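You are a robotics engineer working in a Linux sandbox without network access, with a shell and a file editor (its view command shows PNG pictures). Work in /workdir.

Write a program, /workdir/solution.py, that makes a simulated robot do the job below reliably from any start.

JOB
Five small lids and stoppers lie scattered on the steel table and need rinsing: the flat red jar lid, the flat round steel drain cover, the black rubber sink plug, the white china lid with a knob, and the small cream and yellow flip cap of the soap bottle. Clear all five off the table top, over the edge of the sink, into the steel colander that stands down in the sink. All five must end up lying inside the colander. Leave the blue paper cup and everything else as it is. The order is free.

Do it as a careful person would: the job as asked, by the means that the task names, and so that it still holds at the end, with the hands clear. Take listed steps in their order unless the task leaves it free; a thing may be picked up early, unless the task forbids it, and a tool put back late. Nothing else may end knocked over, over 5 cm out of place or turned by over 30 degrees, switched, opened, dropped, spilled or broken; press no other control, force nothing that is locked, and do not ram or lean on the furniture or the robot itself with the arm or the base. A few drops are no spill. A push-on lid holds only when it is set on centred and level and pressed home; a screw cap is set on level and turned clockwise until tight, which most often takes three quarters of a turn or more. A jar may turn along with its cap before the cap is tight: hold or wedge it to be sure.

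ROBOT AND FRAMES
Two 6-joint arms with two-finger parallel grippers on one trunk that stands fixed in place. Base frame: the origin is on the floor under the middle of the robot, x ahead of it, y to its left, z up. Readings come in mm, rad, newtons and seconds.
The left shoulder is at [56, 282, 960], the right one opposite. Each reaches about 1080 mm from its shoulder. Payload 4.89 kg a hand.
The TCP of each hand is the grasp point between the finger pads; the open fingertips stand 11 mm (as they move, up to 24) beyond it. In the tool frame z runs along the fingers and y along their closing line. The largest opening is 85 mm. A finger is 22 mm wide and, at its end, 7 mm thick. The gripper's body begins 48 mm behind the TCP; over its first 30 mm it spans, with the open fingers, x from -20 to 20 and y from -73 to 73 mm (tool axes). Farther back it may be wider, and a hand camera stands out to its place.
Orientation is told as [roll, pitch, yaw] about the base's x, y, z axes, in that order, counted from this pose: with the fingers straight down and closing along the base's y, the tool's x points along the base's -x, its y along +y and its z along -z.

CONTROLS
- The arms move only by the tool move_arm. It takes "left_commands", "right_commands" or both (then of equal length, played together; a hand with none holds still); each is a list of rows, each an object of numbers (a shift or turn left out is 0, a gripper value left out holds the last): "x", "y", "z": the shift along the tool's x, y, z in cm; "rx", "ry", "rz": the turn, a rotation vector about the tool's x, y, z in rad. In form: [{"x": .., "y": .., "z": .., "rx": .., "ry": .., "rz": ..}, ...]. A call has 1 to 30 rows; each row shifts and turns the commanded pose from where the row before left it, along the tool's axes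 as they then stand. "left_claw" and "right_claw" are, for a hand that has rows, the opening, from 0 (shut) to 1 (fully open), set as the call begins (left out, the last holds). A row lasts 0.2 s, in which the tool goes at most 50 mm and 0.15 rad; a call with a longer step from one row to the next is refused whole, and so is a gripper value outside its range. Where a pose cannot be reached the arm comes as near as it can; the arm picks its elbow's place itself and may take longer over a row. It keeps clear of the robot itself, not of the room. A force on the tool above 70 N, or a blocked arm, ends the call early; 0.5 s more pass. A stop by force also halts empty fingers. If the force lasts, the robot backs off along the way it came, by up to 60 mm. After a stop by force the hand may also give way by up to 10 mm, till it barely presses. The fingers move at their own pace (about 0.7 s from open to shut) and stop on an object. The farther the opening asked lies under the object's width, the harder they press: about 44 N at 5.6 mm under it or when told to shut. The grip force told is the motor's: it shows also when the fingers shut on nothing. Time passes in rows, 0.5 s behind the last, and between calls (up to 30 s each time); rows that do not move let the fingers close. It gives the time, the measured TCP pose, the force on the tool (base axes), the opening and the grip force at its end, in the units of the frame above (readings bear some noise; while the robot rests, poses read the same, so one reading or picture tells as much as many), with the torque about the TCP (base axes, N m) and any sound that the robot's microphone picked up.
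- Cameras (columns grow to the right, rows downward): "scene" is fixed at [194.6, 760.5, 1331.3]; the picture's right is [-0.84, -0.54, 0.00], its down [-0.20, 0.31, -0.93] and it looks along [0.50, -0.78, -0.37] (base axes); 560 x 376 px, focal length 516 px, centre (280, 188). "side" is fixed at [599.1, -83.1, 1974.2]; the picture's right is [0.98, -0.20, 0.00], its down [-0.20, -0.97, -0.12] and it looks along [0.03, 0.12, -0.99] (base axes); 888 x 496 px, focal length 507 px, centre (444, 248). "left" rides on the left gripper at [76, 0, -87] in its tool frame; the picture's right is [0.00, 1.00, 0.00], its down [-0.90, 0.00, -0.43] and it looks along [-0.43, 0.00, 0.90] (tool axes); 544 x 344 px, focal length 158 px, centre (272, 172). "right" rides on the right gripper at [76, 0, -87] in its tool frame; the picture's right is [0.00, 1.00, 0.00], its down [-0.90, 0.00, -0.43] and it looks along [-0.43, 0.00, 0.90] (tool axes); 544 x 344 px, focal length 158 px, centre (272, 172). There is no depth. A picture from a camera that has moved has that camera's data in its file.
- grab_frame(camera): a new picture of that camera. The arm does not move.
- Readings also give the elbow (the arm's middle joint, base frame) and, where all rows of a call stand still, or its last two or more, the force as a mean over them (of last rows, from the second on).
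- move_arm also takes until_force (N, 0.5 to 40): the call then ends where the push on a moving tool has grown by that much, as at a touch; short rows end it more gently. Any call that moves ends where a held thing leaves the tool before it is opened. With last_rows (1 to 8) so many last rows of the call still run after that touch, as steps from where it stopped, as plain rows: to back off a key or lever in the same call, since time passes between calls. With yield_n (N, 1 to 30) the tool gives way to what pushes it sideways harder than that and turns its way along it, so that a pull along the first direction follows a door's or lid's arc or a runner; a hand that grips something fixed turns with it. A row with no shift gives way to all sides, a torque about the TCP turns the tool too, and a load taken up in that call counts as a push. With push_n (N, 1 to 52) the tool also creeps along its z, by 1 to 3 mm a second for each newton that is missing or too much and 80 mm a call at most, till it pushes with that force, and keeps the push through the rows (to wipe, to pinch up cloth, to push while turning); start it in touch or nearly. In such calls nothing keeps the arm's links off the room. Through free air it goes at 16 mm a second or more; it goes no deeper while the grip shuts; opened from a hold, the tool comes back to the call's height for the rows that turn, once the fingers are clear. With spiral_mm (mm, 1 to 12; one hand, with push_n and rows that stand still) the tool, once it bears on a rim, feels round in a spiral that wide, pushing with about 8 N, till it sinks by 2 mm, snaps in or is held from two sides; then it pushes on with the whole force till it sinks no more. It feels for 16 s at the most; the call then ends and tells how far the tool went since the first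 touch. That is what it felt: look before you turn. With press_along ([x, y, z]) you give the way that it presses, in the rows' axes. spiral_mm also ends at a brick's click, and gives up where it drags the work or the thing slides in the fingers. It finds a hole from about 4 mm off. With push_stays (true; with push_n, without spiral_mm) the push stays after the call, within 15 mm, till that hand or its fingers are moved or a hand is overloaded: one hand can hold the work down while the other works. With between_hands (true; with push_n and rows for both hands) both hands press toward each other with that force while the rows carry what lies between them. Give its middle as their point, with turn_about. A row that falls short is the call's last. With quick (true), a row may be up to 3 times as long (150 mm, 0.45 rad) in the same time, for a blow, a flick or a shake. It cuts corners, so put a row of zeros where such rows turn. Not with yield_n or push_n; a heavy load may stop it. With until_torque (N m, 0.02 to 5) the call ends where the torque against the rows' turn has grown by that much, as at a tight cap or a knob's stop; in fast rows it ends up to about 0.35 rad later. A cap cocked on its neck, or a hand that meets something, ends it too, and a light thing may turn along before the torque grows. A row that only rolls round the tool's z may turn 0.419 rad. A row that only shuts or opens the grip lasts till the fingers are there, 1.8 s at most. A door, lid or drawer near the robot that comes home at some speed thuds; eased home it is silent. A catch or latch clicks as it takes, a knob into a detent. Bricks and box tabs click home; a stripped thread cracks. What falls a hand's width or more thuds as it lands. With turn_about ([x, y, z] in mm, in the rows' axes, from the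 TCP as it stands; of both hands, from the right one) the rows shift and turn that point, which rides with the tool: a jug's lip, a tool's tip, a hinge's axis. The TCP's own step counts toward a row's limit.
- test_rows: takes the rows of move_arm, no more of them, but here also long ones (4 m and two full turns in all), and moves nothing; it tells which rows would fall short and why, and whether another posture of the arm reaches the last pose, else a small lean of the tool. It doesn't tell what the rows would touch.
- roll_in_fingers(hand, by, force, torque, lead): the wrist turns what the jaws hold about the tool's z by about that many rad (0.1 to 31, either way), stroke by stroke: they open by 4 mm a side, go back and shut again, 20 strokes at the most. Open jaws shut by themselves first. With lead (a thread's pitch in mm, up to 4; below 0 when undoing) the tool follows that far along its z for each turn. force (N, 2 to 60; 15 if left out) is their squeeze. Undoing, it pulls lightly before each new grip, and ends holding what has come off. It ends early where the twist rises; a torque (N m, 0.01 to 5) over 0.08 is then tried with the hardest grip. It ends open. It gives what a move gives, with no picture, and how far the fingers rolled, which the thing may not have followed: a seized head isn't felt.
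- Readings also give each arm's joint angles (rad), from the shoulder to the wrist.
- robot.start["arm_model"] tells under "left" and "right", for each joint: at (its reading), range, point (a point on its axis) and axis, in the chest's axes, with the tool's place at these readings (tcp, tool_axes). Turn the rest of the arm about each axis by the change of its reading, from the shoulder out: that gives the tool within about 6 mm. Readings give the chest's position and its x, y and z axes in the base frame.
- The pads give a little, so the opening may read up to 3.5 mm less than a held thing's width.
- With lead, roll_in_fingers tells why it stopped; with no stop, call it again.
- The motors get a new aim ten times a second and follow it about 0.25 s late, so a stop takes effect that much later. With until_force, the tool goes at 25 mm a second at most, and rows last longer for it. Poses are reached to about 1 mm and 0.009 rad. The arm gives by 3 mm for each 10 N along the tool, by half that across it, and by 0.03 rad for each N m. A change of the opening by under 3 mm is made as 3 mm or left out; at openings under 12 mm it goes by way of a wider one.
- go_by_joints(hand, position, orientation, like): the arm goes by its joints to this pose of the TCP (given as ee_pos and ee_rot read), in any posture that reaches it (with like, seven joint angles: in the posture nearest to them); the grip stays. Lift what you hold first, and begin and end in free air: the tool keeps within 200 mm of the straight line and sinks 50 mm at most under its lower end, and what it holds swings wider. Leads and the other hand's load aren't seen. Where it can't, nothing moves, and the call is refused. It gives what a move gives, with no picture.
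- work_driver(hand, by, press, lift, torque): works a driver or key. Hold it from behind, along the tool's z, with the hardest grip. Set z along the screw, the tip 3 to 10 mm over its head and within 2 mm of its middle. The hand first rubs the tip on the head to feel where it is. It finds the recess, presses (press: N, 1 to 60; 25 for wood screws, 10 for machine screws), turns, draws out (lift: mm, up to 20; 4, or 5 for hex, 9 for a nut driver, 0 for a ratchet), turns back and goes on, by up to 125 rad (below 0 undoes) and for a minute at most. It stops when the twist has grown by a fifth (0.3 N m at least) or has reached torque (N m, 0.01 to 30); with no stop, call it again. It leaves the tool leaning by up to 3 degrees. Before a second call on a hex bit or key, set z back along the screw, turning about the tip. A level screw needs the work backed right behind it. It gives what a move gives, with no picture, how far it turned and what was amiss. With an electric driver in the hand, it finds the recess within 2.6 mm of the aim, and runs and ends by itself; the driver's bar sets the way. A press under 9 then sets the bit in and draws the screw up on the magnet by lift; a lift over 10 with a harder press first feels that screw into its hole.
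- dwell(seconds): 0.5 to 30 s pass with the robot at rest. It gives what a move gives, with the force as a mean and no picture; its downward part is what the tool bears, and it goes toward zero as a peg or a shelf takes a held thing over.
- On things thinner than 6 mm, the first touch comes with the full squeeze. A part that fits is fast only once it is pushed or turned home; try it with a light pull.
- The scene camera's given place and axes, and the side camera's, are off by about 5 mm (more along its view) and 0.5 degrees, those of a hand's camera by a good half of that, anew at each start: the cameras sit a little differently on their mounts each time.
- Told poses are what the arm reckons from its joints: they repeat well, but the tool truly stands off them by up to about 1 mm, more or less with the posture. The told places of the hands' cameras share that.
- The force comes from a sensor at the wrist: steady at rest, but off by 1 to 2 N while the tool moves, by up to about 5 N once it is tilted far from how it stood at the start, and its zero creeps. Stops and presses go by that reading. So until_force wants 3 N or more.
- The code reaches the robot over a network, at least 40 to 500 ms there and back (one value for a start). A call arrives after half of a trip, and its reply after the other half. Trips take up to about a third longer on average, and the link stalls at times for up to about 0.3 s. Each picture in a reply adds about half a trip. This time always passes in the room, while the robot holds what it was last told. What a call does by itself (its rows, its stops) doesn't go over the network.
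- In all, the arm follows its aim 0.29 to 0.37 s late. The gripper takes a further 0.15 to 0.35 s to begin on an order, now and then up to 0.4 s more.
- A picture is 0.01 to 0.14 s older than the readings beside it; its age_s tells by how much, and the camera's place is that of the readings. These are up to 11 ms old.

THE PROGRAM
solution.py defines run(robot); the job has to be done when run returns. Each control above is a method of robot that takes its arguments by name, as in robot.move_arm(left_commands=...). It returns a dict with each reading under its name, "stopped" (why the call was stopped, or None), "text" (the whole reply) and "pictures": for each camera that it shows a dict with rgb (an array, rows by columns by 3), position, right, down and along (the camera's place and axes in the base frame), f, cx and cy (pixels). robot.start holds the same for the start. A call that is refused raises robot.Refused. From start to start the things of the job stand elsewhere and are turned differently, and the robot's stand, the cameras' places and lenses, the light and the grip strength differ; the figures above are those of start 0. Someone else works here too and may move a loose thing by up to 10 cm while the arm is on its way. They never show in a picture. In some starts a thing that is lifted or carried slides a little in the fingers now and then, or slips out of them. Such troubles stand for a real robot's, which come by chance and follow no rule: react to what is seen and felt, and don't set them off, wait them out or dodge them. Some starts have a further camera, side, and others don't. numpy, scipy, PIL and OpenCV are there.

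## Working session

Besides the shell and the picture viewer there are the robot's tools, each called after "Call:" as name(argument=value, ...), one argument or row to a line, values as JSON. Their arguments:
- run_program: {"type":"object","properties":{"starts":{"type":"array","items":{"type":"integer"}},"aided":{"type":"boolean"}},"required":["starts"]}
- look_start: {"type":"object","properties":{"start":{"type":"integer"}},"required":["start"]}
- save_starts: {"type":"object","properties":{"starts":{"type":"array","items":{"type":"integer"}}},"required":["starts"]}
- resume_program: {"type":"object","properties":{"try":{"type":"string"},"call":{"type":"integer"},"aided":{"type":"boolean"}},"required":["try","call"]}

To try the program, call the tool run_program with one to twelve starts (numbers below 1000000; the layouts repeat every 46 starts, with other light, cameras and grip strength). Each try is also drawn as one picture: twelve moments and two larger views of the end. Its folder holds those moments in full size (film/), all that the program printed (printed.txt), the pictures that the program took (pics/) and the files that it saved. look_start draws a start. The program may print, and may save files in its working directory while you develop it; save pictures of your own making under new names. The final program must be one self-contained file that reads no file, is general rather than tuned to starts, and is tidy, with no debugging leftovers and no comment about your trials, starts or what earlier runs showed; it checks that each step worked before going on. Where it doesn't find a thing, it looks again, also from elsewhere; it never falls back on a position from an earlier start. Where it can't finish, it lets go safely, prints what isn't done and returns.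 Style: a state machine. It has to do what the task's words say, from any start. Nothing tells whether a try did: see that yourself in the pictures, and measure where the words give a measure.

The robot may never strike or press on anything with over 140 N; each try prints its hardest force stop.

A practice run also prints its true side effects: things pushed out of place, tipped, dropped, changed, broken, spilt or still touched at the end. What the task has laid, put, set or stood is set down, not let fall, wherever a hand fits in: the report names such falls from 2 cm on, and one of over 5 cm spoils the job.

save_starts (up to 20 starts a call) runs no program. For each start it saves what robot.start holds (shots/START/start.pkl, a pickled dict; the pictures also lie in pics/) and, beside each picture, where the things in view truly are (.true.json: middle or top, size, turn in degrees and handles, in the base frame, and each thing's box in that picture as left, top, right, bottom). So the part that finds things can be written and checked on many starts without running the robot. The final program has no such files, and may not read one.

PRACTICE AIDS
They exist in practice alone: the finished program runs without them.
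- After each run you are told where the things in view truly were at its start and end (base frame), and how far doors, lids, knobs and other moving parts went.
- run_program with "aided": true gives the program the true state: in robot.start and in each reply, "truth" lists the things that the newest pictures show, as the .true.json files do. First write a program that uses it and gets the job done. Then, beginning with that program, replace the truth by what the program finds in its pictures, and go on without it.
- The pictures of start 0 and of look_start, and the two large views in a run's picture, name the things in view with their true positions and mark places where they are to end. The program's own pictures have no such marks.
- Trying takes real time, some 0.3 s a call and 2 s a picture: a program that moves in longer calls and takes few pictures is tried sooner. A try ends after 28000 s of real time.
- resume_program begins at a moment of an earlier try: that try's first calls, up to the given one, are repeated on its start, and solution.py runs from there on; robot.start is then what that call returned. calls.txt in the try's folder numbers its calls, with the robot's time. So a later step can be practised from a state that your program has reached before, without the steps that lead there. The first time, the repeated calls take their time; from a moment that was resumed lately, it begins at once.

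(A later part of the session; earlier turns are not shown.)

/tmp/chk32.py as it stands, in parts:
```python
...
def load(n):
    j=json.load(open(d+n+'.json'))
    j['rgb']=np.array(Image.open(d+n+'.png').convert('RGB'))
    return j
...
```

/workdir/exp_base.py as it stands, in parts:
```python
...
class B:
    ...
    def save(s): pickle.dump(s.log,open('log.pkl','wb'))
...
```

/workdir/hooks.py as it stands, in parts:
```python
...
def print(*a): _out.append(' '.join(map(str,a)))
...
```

Call:
run_program(
  starts=[40,41,42,43,44,45],
)

```text
start 40: the program ran to its end; ended at 314 s after 164 calls; force stops 0; side effects: none; picture: runs/025_start40/film.png
truly, at the start (base frame, mm): sink plug middle [860.0, 248.0, 918.0], turned -45.0 degrees; colander middle [755.0, -254.0, 775.0], turned 3.0 degrees; sugar bowl lid middle [512.0, 266.0, 922.0], turned -120.0 degrees; soap bottle cap middle [787.0, 100.0, 918.0], turned -90.0 degrees; red jar lid middle [527.0, 130.0, 907.0], turned -90.0 degrees; steel drain cover middle [713.0, 28.0, 907.0], turned -74.0 degrees; paper cup middle [727.0, 430.0, 947.0], turned -90.0 degrees; soap bottle flip lid middle [787.0, 64.0, 927.0], turned to 152.0 degrees (shut 0.0, open 165.0); dish soap bottle middle [716.0, -481.0, 1029.0], turned 24.0 degrees; tap spout middle [932.0, -264.0, 1200.0], turned to 0.0 degrees (shut 0.0, open 140.0); tap lever middle [947.0, -255.0, 1003.0], turned to 0.0 degrees (shut 0.0, open 42.0)
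truly, at the end (base frame, mm): sink plug middle [719.0, -235.0, 756.0], turned -131.0 degrees; colander middle [750.0, -247.0, 775.0], turned 1.0 degrees; sugar bowl lid middle [785.0, -240.0, 765.0], turned -137.0 degrees; soap bottle cap middle [746.0, -277.0, 749.0], turned -145.0 degrees; red jar lid middle [728.0, -227.0, 738.0], turned -3.0 degrees; steel drain cover middle [782.0, -255.0, 738.0], turned -104.0 degrees; paper cup middle [727.0, 430.0, 947.0], turned -90.0 degrees; dish soap bottle middle [716.0, -481.0, 1029.0], turned 24.0 degrees
truly, parts that move: soap bottle flip lid turns from 0 (shut) to 165 (open) degrees: 152 at the start, 152 to 152.2 on the way, 152.2 at the end; tap spout turns from 0 (shut) to 140 (open) degrees: 0 at the start, 0 to 0 on the way, 0 at the end; tap lever turns from 0 (shut) to 42 (open) degrees: 0 at the start, 0 to 0 on the way, 0 at the end; tap temperature knob turns from 0 (shut) to 90 (open) degrees: -0 at the start, -0 to -0 on the way, -0 at the end
All five lie in the colander.

start 41: the program ran to its end; ended at 334 s after 163 calls; force stops 0; side effects: none; picture: runs/025_start41/film.png
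truly, at the start (base frame, mm): sink plug middle [728.0, 35.0, 918.0], turned 58.0 degrees; colander middle [764.0, -255.0, 775.0], turned -94.0 degrees; sugar bowl lid middle [664.0, 387.0, 922.0], turned 25.0 degrees; soap bottle cap middle [842.0, 50.0, 918.0], turned -90.0 degrees; red jar lid middle [582.0, 80.0, 907.0], turned -90.0 degrees; steel drain cover middle [635.0, -59.0, 907.0], turned -149.0 degrees; dish soap bottle middle [677.0, -542.0, 1029.0], turned 23.0 degrees; paper cup middle [782.0, 380.0, 947.0], turned -90.0 degrees
truly, at the end (base frame, mm): sink plug middle [735.0, -239.0, 755.0], turned 31.0 degrees; colander middle [765.0, -254.0, 775.0], turned -93.0 degrees; sugar bowl lid middle [797.0, -233.0, 765.0], turned -44.0 degrees; soap bottle cap middle [758.0, -289.0, 759.0], turned 154.0 degrees; red jar lid middle [792.0, -235.0, 738.0], turned -88.0 degrees; steel drain cover middle [766.0, -287.0, 738.0], turned 112.0 degrees; dish soap bottle middle [677.0, -542.0, 1029.0], turned 23.0 degrees; paper cup middle [782.0, 380.0, 947.0], turned -90.0 degrees; can opener crank middle [353.0, 943.0, 1017.0], turned to 0.0 degrees (shut 0.0, open 360.0)
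truly, parts that move: can opener crank turns from 0 (shut) to 360 (open) degrees: 0 at the start, 0 to 0 on the way, 0 at the end; soap bottle flip lid turns from 0 (shut) to 165 (open) degrees: 152 at the start, 152 to 152.1 on the way, 152.1 at the end; tap spout turns from 0 (shut) to 140 (open) degrees: 0 at the start, 0 to 0 on the way, 0 at the end; tap lever turns from 0 (shut) to 42 (open) degrees: 0 at the start, 0 to 0 on the way, 0 at the end; tap temperature knob turns from 0 (shut) to 90 (open) degrees: -0 at the start, -0 to -0 on the way, -0 at the end
All five lie in the colander.

start 42: the program ran to its end; ended at 457 s after 241 calls; force stops 0; side effects: none; picture: runs/025_start42/film.png
truly, at the start (base frame, mm): sink plug middle [972.0, 236.0, 918.0], turned 31.0 degrees; colander middle [767.0, -375.0, 775.0], turned -90.0 degrees; sugar bowl lid middle [672.0, 391.0, 922.0], turned -150.0 degrees; soap bottle cap middle [915.0, 0.0, 918.0], turned -90.0 degrees; red jar lid middle [655.0, 30.0, 907.0], turned -90.0 degrees; steel drain cover middle [993.0, -114.0, 907.0], turned -112.0 degrees; paper cup middle [855.0, 330.0, 947.0], turned -90.0 degrees; soap bottle flip lid middle [915.0, -36.0, 927.0], turned to 152.0 degrees (shut 0.0, open 165.0)
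truly, at the end (base frame, mm): sink plug middle [741.0, -399.0, 755.0], turned -67.0 degrees; colander middle [766.0, -374.0, 775.0], turned -91.0 degrees; sugar bowl lid middle [747.0, -345.0, 765.0], turned 98.0 degrees; soap bottle cap middle [808.0, -401.0, 747.0], turned -151.0 degrees; red jar lid middle [794.0, -357.0, 738.0], turned -81.0 degrees; steel drain cover middle [803.0, -368.0, 752.0], turned -125.0 degrees; can opener crank middle [403.0, 893.0, 1017.0], turned to 0.0 degrees (shut 0.0, open 360.0); can opener head middle [495.0, 893.0, 917.0], slid to -0.0 (shut 0.0, open 100.0)
truly, parts that move: soap bottle flip lid turns from 0 (shut) to 165 (open) degrees: 152 at the start, 152 to 152.3 on the way, 152.3 at the end; can opener crank turns from 0 (shut) to 360 (open) degrees: 0 at the start, 0 to 0 on the way, 0 at the end; can opener head slides from 0 (shut) to 100 (open) mm: -0 at the start, -0 to -0 on the way, -0 at the end; tap spout turns from 0 (shut) to 140 (open) degrees: 0 at the start, 0 to 0 on the way, 0 at the end; tap lever turns from 0 (shut) to 42 (open) degrees: 0 at the start, 0 to 0 on the way, 0 at the end; tap temperature knob turns from 0 (shut) to 90 (open) degrees: -0 at the start, -0 to -0 on the way, -0 at the end
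All five lie in the colander.

start 43: the program ran to its end; ended at 348 s after 190 calls; force stops 0; side effects: none; picture: runs/025_start43/film.png
truly, at the start (base frame, mm): sink plug middle [916.0, 95.0, 918.0], turned 106.0 degrees; colander middle [726.0, -358.0, 775.0], turned 39.0 degrees; sugar bowl lid middle [519.0, 74.0, 922.0], turned -22.0 degrees; soap bottle cap middle [878.0, 0.0, 918.0], turned -90.0 degrees; red jar lid middle [618.0, 30.0, 907.0], turned -90.0 degrees; steel drain cover middle [970.0, -78.0, 907.0], turned -11.0 degrees; paper cup middle [818.0, 330.0, 947.0], turned -90.0 degrees
truly, at the end (base frame, mm): sink plug middle [704.0, -326.0, 754.0], turned 31.0 degrees; colander middle [721.0, -355.0, 775.0], turned 40.0 degrees; sugar bowl lid middle [741.0, -321.0, 775.0], turned -63.0 degrees; soap bottle cap middle [740.0, -378.0, 756.0], turned -134.0 degrees; red jar lid middle [754.0, -355.0, 738.0], turned -117.0 degrees; steel drain cover middle [697.0, -380.0, 738.0], turned -132.0 degrees; can opener crank middle [303.0, 893.0, 1017.0], turned to 0.0 degrees (shut 0.0, open 360.0); can opener head middle [395.0, 893.0, 917.0], slid to -0.0 (shut 0.0, open 100.0)
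truly, parts that move: can opener crank turns from 0 (shut) to 360 (open) degrees: 0 at the start, 0 to 0 on the way, 0 at the end; can opener head slides from 0 (shut) to 100 (open) mm: -0 at the start, -0 to -0 on the way, -0 at the end; tap spout turns from 0 (shut) to 140 (open) degrees: 0 at the start, 0 to 0 on the way, 0 at the end; soap bottle flip lid turns from 0 (shut) to 165 (open) degrees: 152 at the start, 152 to 152.1 on the way, 152.1 at the end; tap lever turns from 0 (shut) to 42 (open) degrees: 0 at the start, 0 to 0 on the way, 0 at the end; tap temperature knob turns from 0 (shut) to 90 (open) degrees: -0 at the start, -0 to -0 on the way, -0 at the end
All five lie in the colander.

start 44: the program ran to its end; ended at 379 s after 199 calls; force stops 0; side effects: none; picture: runs/025_start44/film.png
truly, at the start (base frame, mm): sink plug middle [612.0, 157.0, 918.0], turned -175.0 degrees; colander middle [804.0, -234.0, 775.0], turned 23.0 degrees; sugar bowl lid middle [837.0, 299.0, 922.0], turned -76.0 degrees; soap bottle cap middle [953.0, 100.0, 918.0], turned -90.0 degrees; red jar lid middle [693.0, 130.0, 907.0], turned -90.0 degrees; steel drain cover middle [1056.0, 136.0, 907.0], turned -175.0 degrees; dish soap bottle middle [777.0, -514.0, 1029.0], turned 170.0 degrees; tap spout middle [982.0, -264.0, 1200.0], turned to 0.0 degrees (shut 0.0, open 140.0); tap lever middle [997.0, -255.0, 1003.0], turned to 0.0 degrees (shut 0.0, open 42.0)
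truly, at the end (base frame, mm): sink plug middle [785.0, -206.0, 754.0], turned 122.0 degrees; colander middle [803.0, -234.0, 775.0], turned 24.0 degrees; sugar bowl lid middle [836.0, -222.0, 764.0], turned -115.0 degrees; soap bottle cap middle [803.0, -264.0, 757.0], turned -55.0 degrees; red jar lid middle [836.0, -232.0, 738.0], turned -115.0 degrees; steel drain cover middle [786.0, -263.0, 738.0], turned 34.0 degrees; dish soap bottle middle [777.0, -514.0, 1029.0], turned 170.0 degrees
truly, parts that move: tap spout turns from 0 (shut) to 140 (open) degrees: 0 at the start, 0 to 0 on the way, 0 at the end; tap lever turns from 0 (shut) to 42 (open) degrees: 0 at the start, 0 to 0 on the way, 0 at the end; soap bottle flip lid turns from 0 (shut) to 165 (open) degrees: 152 at the start, 152 to 152.2 on the way, 152.2 at the end; tap temperature knob turns from 0 (shut) to 90 (open) degrees: -0 at the start, -0 to -0 on the way, -0 at the end
All five lie in the colander.

start 45: the program ran to its end; ended at 425 s after 191 calls; force stops 0; side effects: none; picture: runs/025_start45/film.png
truly, at the start (base frame, mm): sink plug middle [767.0, -17.0, 918.0], turned 141.0 degrees; colander middle [854.0, -277.0, 775.0], turned -73.0 degrees; sugar bowl lid middle [832.0, 282.0, 922.0], turned -55.0 degrees; soap bottle cap middle [997.0, 50.0, 918.0], turned -90.0 degrees; red jar lid middle [737.0, 80.0, 907.0], turned -90.0 degrees; steel drain cover middle [1048.0, 133.0, 907.0], turned 23.0 degrees; dish soap bottle middle [663.0, -539.0, 1029.0], turned 50.0 degrees
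truly, at the end (base frame, mm): sink plug middle [820.0, -272.0, 757.0], turned 121.0 degrees; colander middle [853.0, -277.0, 775.0], turned -73.0 degrees; sugar bowl lid middle [878.0, -255.0, 765.0], turned -140.0 degrees; soap bottle cap middle [852.0, -317.0, 752.0], turned 169.0 degrees; red jar lid middle [870.0, -249.0, 738.0], turned -61.0 degrees; steel drain cover middle [869.0, -307.0, 738.0], turned -81.0 degrees; dish soap bottle middle [663.0, -539.0, 1029.0], turned 50.0 degrees
truly, parts that move: tap spout turns from 0 (shut) to 140 (open) degrees: 0 at the start, 0 to 0 on the way, 0 at the end; soap bottle flip lid turns from 0 (shut) to 165 (open) degrees: 152 at the start, 152 to 152.2 on the way, 152.2 at the end; tap lever turns from 0 (shut) to 42 (open) degrees: 0 at the start, 0 to 0 on the way, 0 at the end; tap temperature knob turns from 0 (shut) to 90 (open) degrees: -0 at the start, -0 to -0 on the way, -0 at the end
All five lie in the colander.
```

Call:
run_program(
  starts=[7001,7108,7215,7322,7429,7536],
)

```text
start 7001: the program ran to its end; ended at 326 s after 176 calls; force stops 0; side effects: none; picture: runs/026_start7001/film.png
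truly, at the start (base frame, mm): sink plug middle [963.0, 292.0, 918.0], turned 126.0 degrees; colander middle [769.0, -269.0, 775.0], turned -152.0 degrees; sugar bowl lid middle [620.0, 226.0, 922.0], turned -106.0 degrees; soap bottle cap middle [851.0, 100.0, 918.0], turned -90.0 degrees; red jar lid middle [591.0, 130.0, 907.0], turned -90.0 degrees; steel drain cover middle [549.0, -12.0, 907.0], turned -34.0 degrees; dish soap bottle middle [642.0, -492.0, 1029.0], turned -55.0 degrees; paper cup middle [791.0, 430.0, 947.0], turned -90.0 degrees
truly, at the end (base frame, mm): sink plug middle [747.0, -244.0, 757.0], turned 138.0 degrees; colander middle [769.0, -269.0, 775.0], turned -152.0 degrees; sugar bowl lid middle [797.0, -237.0, 772.0], turned -90.0 degrees; soap bottle cap middle [785.0, -288.0, 761.0], turned -177.0 degrees; red jar lid middle [799.0, -259.0, 738.0], turned -88.0 degrees; steel drain cover middle [771.0, -303.0, 738.0], turned -135.0 degrees; dish soap bottle middle [642.0, -492.0, 1029.0], turned -55.0 degrees; paper cup middle [791.0, 430.0, 947.0], turned -90.0 degrees
truly, parts that move: tap spout turns from 0 (shut) to 140 (open) degrees: 0 at the start, 0 to 0 on the way, 0 at the end; soap bottle flip lid turns from 0 (shut) to 165 (open) degrees: 152 at the start, 152 to 152.1 on the way, 152.1 at the end; tap lever turns from 0 (shut) to 42 (open) degrees: 0 at the start, 0 to 0 on the way, 0 at the end; tap temperature knob turns from 0 (shut) to 90 (open) degrees: -0 at the start, -0 to -0 on the way, -0 at the end
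All five lie in the colander.

start 7108: the program ran to its end; ended at 268 s after 141 calls; force stops 0; side effects: none; picture: runs/026_start7108/film.png
truly, at the start (base frame, mm): sink plug middle [566.0, -22.0, 918.0], turned 102.0 degrees; colander middle [782.0, -329.0, 775.0], turned 102.0 degrees; sugar bowl lid middle [518.0, 284.0, 922.0], turned -166.0 degrees; soap bottle cap middle [774.0, 50.0, 918.0], turned -90.0 degrees; red jar lid middle [514.0, 80.0, 907.0], turned -90.0 degrees; steel drain cover middle [730.0, -40.0, 907.0], turned -39.0 degrees; paper cup middle [714.0, 380.0, 947.0], turned -90.0 degrees; soap bottle flip lid middle [774.0, 14.0, 927.0], turned to 152.0 degrees (shut 0.0, open 165.0); tap spout middle [932.0, -314.0, 1200.0], turned to 0.0 degrees (shut 0.0, open 140.0); dish soap bottle middle [726.0, -546.0, 1029.0], turned -53.0 degrees
truly, at the end (base frame, mm): sink plug middle [743.0, -334.0, 759.0], turned 74.0 degrees; colander middle [779.0, -329.0, 775.0], turned 100.0 degrees; sugar bowl lid middle [788.0, -296.0, 767.0], turned 102.0 degrees; soap bottle cap middle [786.0, -364.0, 756.0], turned -126.0 degrees; red jar lid middle [777.0, -299.0, 738.0], turned -26.0 degrees; steel drain cover middle [801.0, -352.0, 738.0], turned -95.0 degrees; paper cup middle [714.0, 380.0, 947.0], turned -90.0 degrees; dish soap bottle middle [726.0, -546.0, 1029.0], turned -53.0 degrees
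truly, parts that move: soap bottle flip lid turns from 0 (shut) to 165 (open) degrees: 152 at the start, 152 to 152.1 on the way, 152.1 at the end; tap spout turns from 0 (shut) to 140 (open) degrees: 0 at the start, 0 to 0 on the way, 0 at the end; tap lever turns from 0 (shut) to 42 (open) degrees: 0 at the start, 0 to 0 on the way, 0 at the end; tap temperature knob turns from 0 (shut) to 90 (open) degrees: -0 at the start, -0 to -0 on the way, -0 at the end
All five lie in the colander.

start 7215: the program ran to its end; ended at 316 s after 154 calls; force stops 0; side effects: none; picture: runs/026_start7215/film.png
truly, at the start (base frame, mm): sink plug middle [808.0, 20.0, 918.0], turned 102.0 degrees; colander middle [808.0, -271.0, 775.0], turned 113.0 degrees; sugar bowl lid middle [653.0, 396.0, 922.0], turned 91.0 degrees; soap bottle cap middle [806.0, 100.0, 918.0], turned -90.0 degrees; red jar lid middle [546.0, 130.0, 907.0], turned -90.0 degrees; steel drain cover middle [612.0, 17.0, 907.0], turned -27.0 degrees; paper cup middle [746.0, 430.0, 947.0], turned -90.0 degrees; soap bottle flip lid middle [806.0, 64.0, 927.0], turned to 152.0 degrees (shut 0.0, open 165.0); dish soap bottle middle [749.0, -499.0, 1029.0], turned -29.0 degrees
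truly, at the end (base frame, mm): sink plug middle [822.0, -229.0, 770.0], turned 14.0 degrees; colander middle [804.0, -270.0, 775.0], turned 113.0 degrees; sugar bowl lid middle [778.0, -267.0, 757.0], turned 39.0 degrees; soap bottle cap middle [830.0, -298.0, 755.0], turned 154.0 degrees; red jar lid middle [829.0, -248.0, 738.0], turned -62.0 degrees; steel drain cover middle [808.0, -305.0, 738.0], turned -141.0 degrees; paper cup middle [746.0, 430.0, 947.0], turned -90.0 degrees; dish soap bottle middle [749.0, -499.0, 1029.0], turned -29.0 degrees
truly, parts that move: soap bottle flip lid turns from 0 (shut) to 165 (open) degrees: 152 at the start, 137 to 152.2 on the way, 137 at the end; tap spout turns from 0 (shut) to 140 (open) degrees: 0 at the start, 0 to 0 on the way, 0 at the end; tap lever turns from 0 (shut) to 42 (open) degrees: 0 at the start, 0 to 0 on the way, 0 at the end; tap temperature knob turns from 0 (shut) to 90 (open) degrees: -0 at the start, -0 to -0 on the way, -0 at the end
All five lie in the colander.

start 7322: the program ran to its end; ended at 339 s after 174 calls; force stops 0; side effects: none; picture: runs/026_start7322/film.png
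truly, at the start (base frame, mm): sink plug middle [757.0, 265.0, 918.0], turned 15.0 degrees; colander middle [758.0, -369.0, 775.0], turned 178.0 degrees; sugar bowl lid middle [653.0, 387.0, 922.0], turned -84.0 degrees; soap bottle cap middle [907.0, 0.0, 918.0], turned -90.0 degrees; red jar lid middle [647.0, 30.0, 907.0], turned -90.0 degrees; steel drain cover middle [525.0, -33.0, 907.0], turned 144.0 degrees; paper cup middle [847.0, 330.0, 947.0], turned -90.0 degrees; tap spout middle [932.0, -364.0, 1200.0], turned to 0.0 degrees (shut 0.0, open 140.0); dish soap bottle middle [624.0, -603.0, 1029.0], turned 36.0 degrees; tap lever middle [947.0, -355.0, 1003.0], turned to 0.0 degrees (shut 0.0, open 42.0); soap bottle flip lid middle [907.0, -36.0, 927.0], turned to 152.0 degrees (shut 0.0, open 165.0); tap temperature knob middle [958.0, -403.0, 1003.0], turned to -0.0 degrees (shut 0.0, open 90.0)
truly, at the end (base frame, mm): sink plug middle [727.0, -381.0, 754.0], turned -42.0 degrees; colander middle [758.0, -369.0, 775.0], turned 178.0 degrees; sugar bowl lid middle [764.0, -333.0, 766.0], turned 174.0 degrees; soap bottle cap middle [790.0, -396.0, 749.0], turned -164.0 degrees; red jar lid middle [779.0, -345.0, 738.0], turned -55.0 degrees; steel drain cover middle [771.0, -336.0, 745.0], turned 140.0 degrees; dish soap bottle middle [624.0, -603.0, 1029.0], turned 36.0 degrees; can opener crank middle [303.0, 893.0, 1017.0], turned to 0.0 degrees (shut 0.0, open 360.0); can opener head middle [395.0, 893.0, 917.0], slid to -0.0 (shut 0.0, open 100.0)
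truly, parts that move: tap spout turns from 0 (shut) to 140 (open) degrees: 0 at the start, 0 to 0 on the way, 0 at the end; tap lever turns from 0 (shut) to 42 (open) degrees: 0 at the start, 0 to 0 on the way, 0 at the end; soap bottle flip lid turns from 0 (shut) to 165 (open) degrees: 152 at the start, 152 to 152.1 on the way, 152.1 at the end; tap temperature knob turns from 0 (shut) to 90 (open) degrees: -0 at the start, -0 to -0 on the way, -0 at the end; can opener crank turns from 0 (shut) to 360 (open) degrees: 0 at the start, 0 to 0 on the way, 0 at the end; can opener head slides from 0 (shut) to 100 (open) mm: -0 at the start, -0 to -0 on the way, -0 at the end
The steel drain cover has slipped out of the fingers.
All five lie in the colander.

start 7429: the program ran to its end; ended at 295 s after 155 calls; force stops 0; side effects: none; picture: runs/026_start7429/film.png
truly, at the start (base frame, mm): sink plug middle [853.0, 121.0, 918.0], turned 43.0 degrees; colander middle [793.0, -285.0, 775.0], turned -160.0 degrees; sugar bowl lid middle [679.0, 227.0, 922.0], turned -98.0 degrees; soap bottle cap middle [797.0, 0.0, 918.0], turned -90.0 degrees; red jar lid middle [537.0, 30.0, 907.0], turned -90.0 degrees; steel drain cover middle [559.0, -37.0, 907.0], turned -6.0 degrees; paper cup middle [737.0, 330.0, 947.0], turned -90.0 degrees
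truly, at the end (base frame, mm): sink plug middle [786.0, -250.0, 757.0], turned 70.0 degrees; colander middle [792.0, -286.0, 775.0], turned -161.0 degrees; sugar bowl lid middle [765.0, -307.0, 763.0], turned -159.0 degrees; soap bottle cap middle [818.0, -306.0, 761.0], turned -87.0 degrees; red jar lid middle [825.0, -290.0, 738.0], turned -146.0 degrees; steel drain cover middle [768.0, -311.0, 738.0], turned -148.0 degrees; can opener crank middle [353.0, 893.0, 1017.0], turned to 0.0 degrees (shut 0.0, open 360.0); paper cup middle [737.0, 330.0, 947.0], turned -90.0 degrees; can opener head middle [445.0, 893.0, 917.0], slid to -0.0 (shut 0.0, open 100.0); dish soap bottle middle [727.0, -588.0, 1029.0], turned -98.0 degrees
truly, parts that move: can opener crank turns from 0 (shut) to 360 (open) degrees: 0 at the start, 0 to 0 on the way, 0 at the end; can opener head slides from 0 (shut) to 100 (open) mm: -0 at the start, -0 to -0 on the way, -0 at the end; soap bottle flip lid turns from 0 (shut) to 165 (open) degrees: 152 at the start, 152 to 152.1 on the way, 152.1 at the end; tap spout turns from 0 (shut) to 140 (open) degrees: 0 at the start, 0 to 0 on the way, 0 at the end; tap lever turns from 0 (shut) to 42 (open) degrees: 0 at the start, 0 to 0 on the way, 0 at the end; tap temperature knob turns from 0 (shut) to 90 (open) degrees: -0 at the start, -0 to -0 on the way, -0 at the end
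All five lie in the colander.

start 7536: the program ran to its end; ended at 373 s after 190 calls; force stops 0; side effects: none; picture: runs/026_start7536/film.png
truly, at the start (base frame, mm): sink plug middle [957.0, 193.0, 918.0], turned 66.0 degrees; colander middle [880.0, -297.0, 775.0], turned -2.0 degrees; sugar bowl lid middle [708.0, 223.0, 922.0], turned 60.0 degrees; soap bottle cap middle [888.0, 50.0, 918.0], turned -90.0 degrees; red jar lid middle [628.0, 80.0, 907.0], turned -90.0 degrees; steel drain cover middle [832.0, 258.0, 907.0], turned -97.0 degrees; paper cup middle [828.0, 380.0, 947.0], turned -90.0 degrees
truly, at the end (base frame, mm): sink plug middle [857.0, -321.0, 753.0], turned 29.0 degrees; colander middle [878.0, -297.0, 775.0], turned -1.0 degrees; sugar bowl lid middle [911.0, -309.0, 765.0], turned 17.0 degrees; soap bottle cap middle [877.0, -264.0, 756.0], turned 60.0 degrees; red jar lid middle [910.0, -299.0, 738.0], turned -127.0 degrees; steel drain cover middle [861.0, -266.0, 738.0], turned -37.0 degrees; paper cup middle [828.0, 380.0, 947.0], turned -90.0 degrees
truly, parts that move: soap bottle flip lid turns from 0 (shut) to 165 (open) degrees: 152 at the start, 152 to 152.2 on the way, 152.2 at the end; tap spout turns from 0 (shut) to 140 (open) degrees: 0 at the start, 0 to 0 on the way, 0 at the end; tap lever turns from 0 (shut) to 42 (open) degrees: 0 at the start, 0 to 0 on the way, 0 at the end; tap temperature knob turns from 0 (shut) to 90 (open) degrees: -0 at the start, -0 to -0 on the way, -0 at the end
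All five lie in the colander.
```

View /workdir/runs/025_start42/film.png

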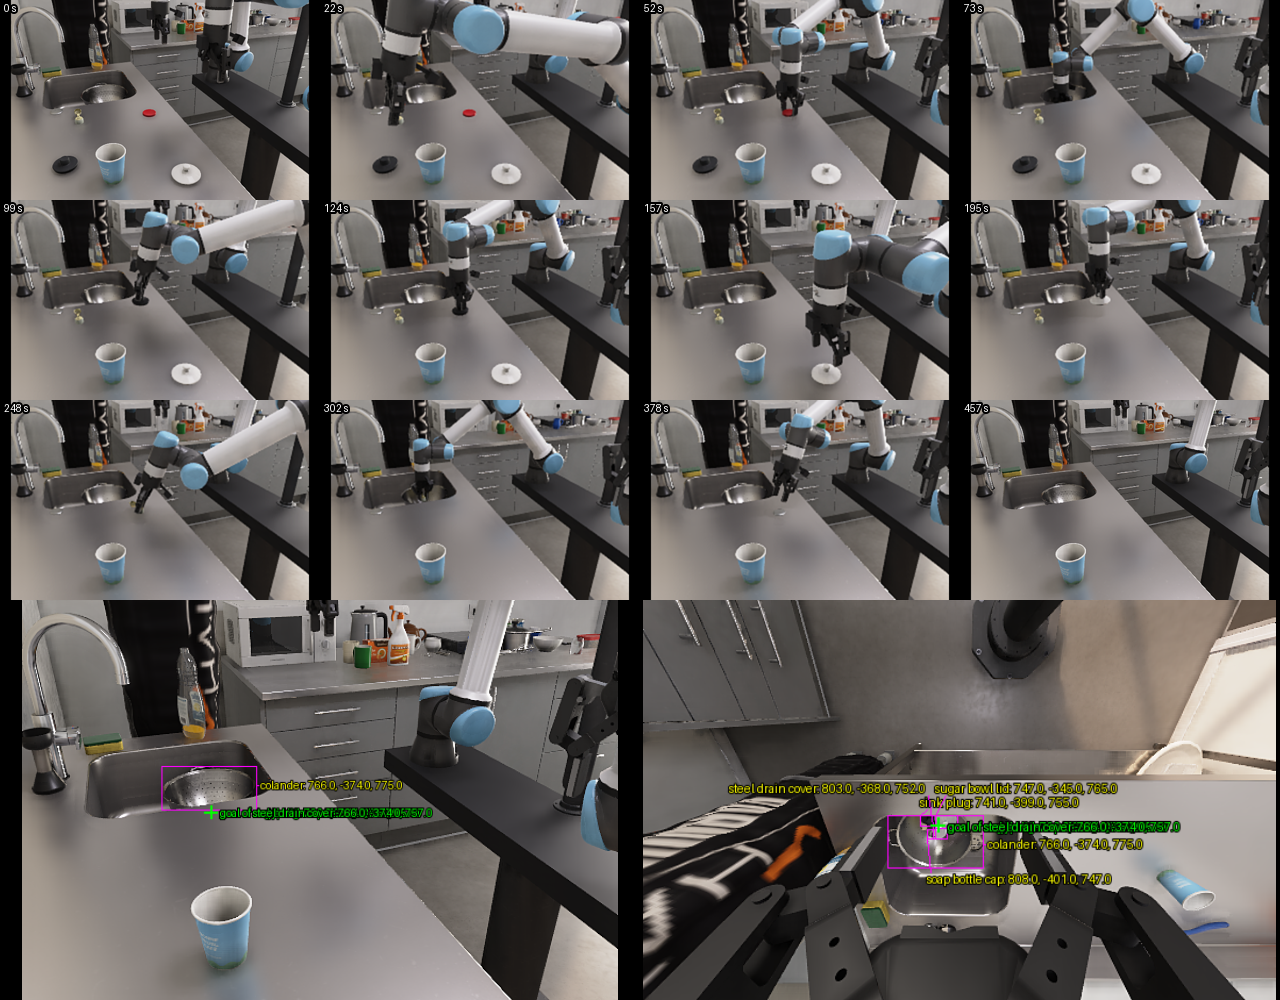

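```bash
cd /workdir && cmp solution.py runs/025_start45/solution.py && echo same
```

```text
same
```

```bash
cd /workdir && python3 - <<'EOF'
import glob, json, numpy as np, cv2
from PIL import Image
fs=sorted(glob.glob('runs/026_start7322/pics/*_right.png'))[7:19]
t=[]
for f in fs:
    j=json.load(open(f[:-3]+'json')); print(f[-13:-10], j['position'])
    im=np.array(Image.open(f).convert('RGB')); cv2.putText(im,f[-13:-10],(5,20),0,0.7,(255,0,0),2); t.append(im)
Image.fromarray(np.vstack([np.hstack(t[i:i+3]) for i in range(0,12,3)])).save('/tmp/c7322.png')
EOF
sed -n 45,85p runs/026_start7322/calls.txt | tr '\n' ';'; echo; cat runs/02[456]_*/printed.txt | sort | uniq -c; grep -n "truth\|open(\|pickle\|debug" solution.py
```

```text
046 [718.3, -393.0, 1018.6]
056 [718.9, -387.5, 1019.1]
059 [435.1, -77.7, 1017.7]
077 [742.1, -219.4, 1079.8]
079 [587.9, -217.2, 1080.3]
081 [589.5, -392.5, 1080.9]
084 [740.0, -432.2, 1083.8]
106 [525.6, -31.4, 1062.4]
118 [651.8, -358.9, 1016.6]
128 [652.2, -366.1, 1015.8]
150 [524.8, -31.1, 1070.9]
161 [696.0, -292.5, 1007.5]
45 80.5 s grab_frame;46 84.0 s move_arm;47 84.2 s grab_frame;48 86.0 s move_arm;49 87.1 s move_arm;50 89.7 s move_arm;51 90.8 s move_arm;52 92.9 s move_arm;53 94.3 s move_arm;54 98.8 s move_arm;55 102.0 s move_arm;56 103.4 s move_arm;57 104.6 s dwell;58 108.6 s move_arm;59 110.0 s move_arm;60 112.1 s move_arm;61 112.3 s grab_frame;62 114.1 s move_arm;63 114.3 s grab_frame;64 116.5 s move_arm;65 116.7 s grab_frame;66 119.2 s move_arm;67 119.4 s grab_frame;68 123.1 s move_arm;69 126.5 s move_arm;70 126.7 s grab_frame;71 129.4 s move_arm;72 130.4 s move_arm;73 133.8 s move_arm;74 134.8 s move_arm;75 137.1 s move_arm;76 138.8 s move_arm;77 141.4 s move_arm;78 142.7 s move_arm;79 144.7 s move_arm;80 145.9 s dwell;81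 147.6 s move_arm;82 149.0 s move_arm;83 153.6 s move_arm;84 156.6 s move_arm;85 156.8 s grab_frame;
     13 All five lie in the colander.
      1 The steel drain cover has slipped out of the fingers.
```

View /tmp/c7322.png

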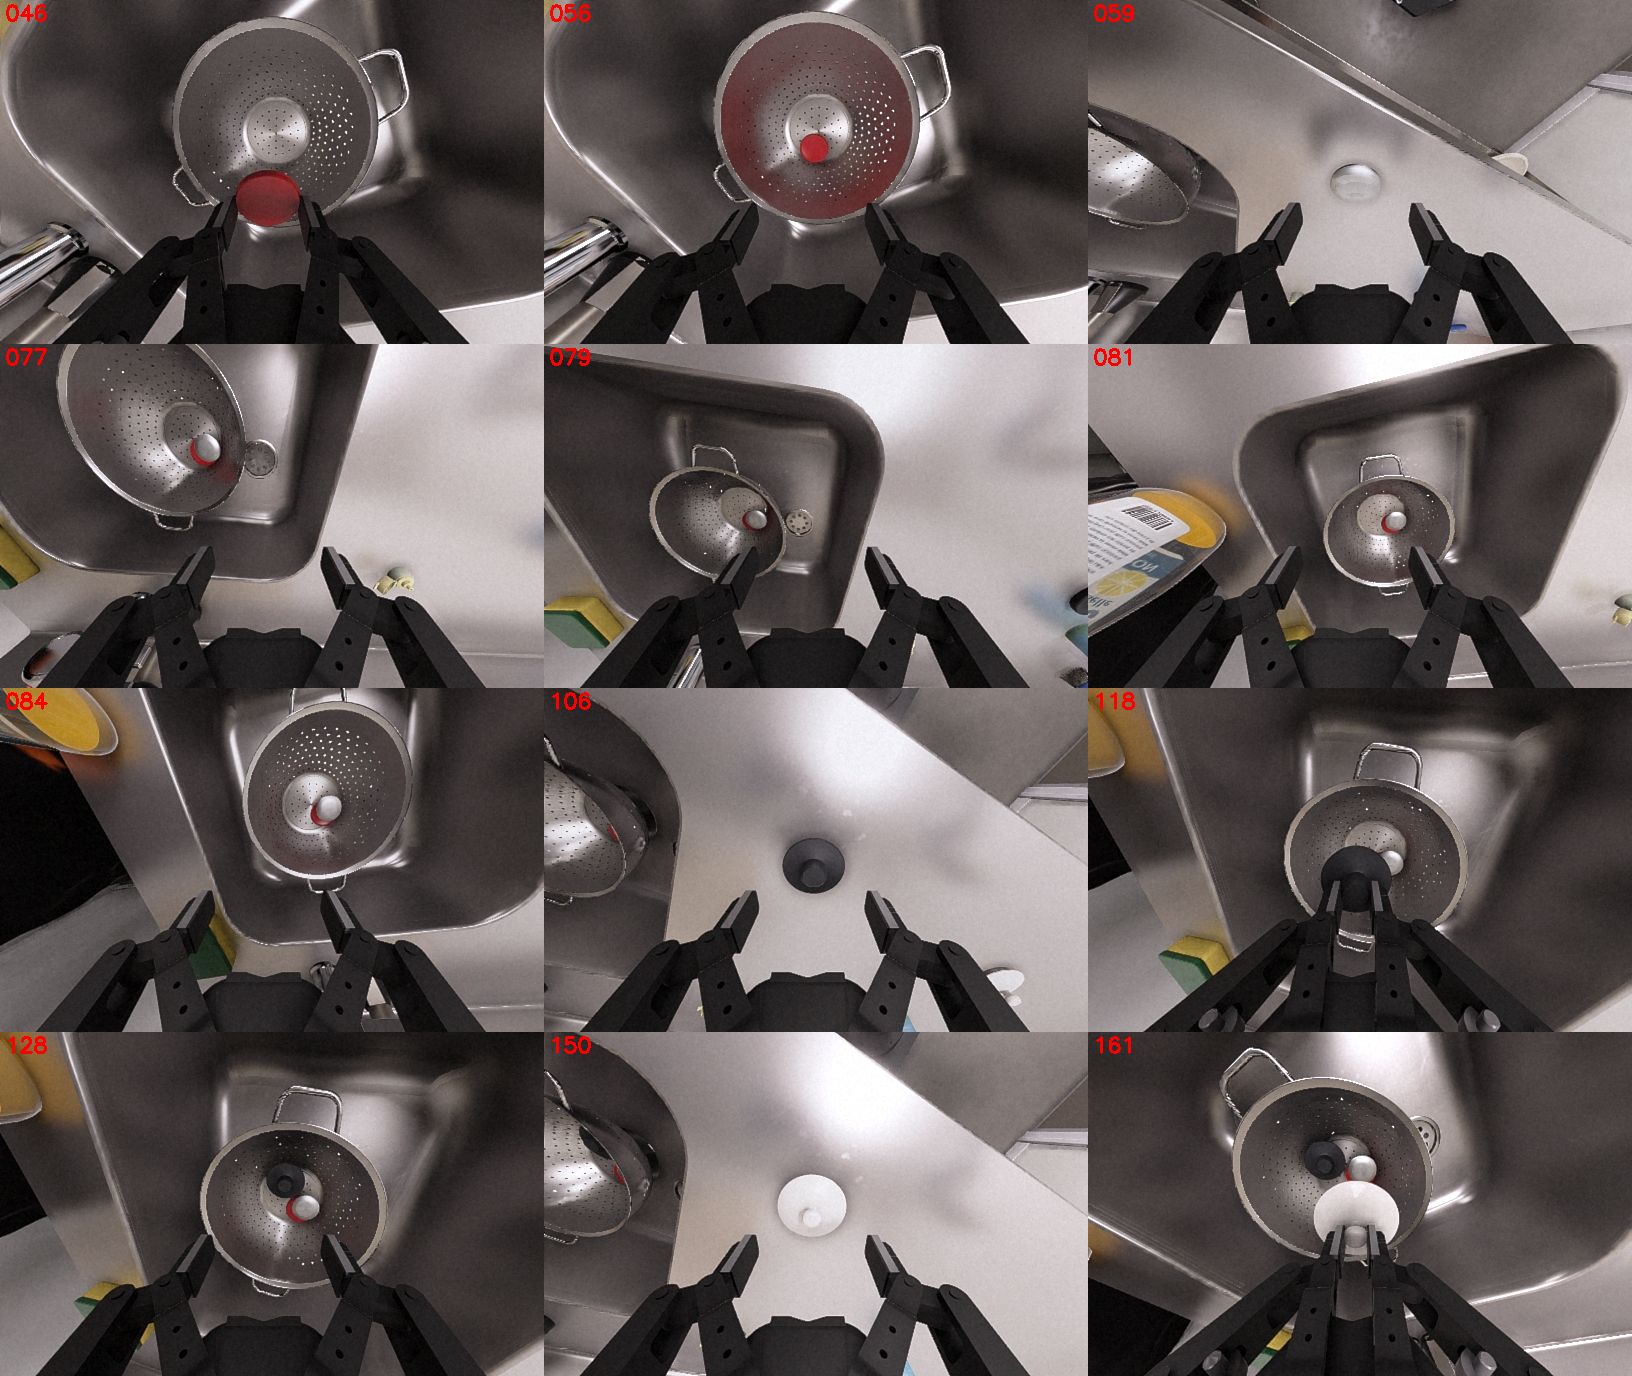

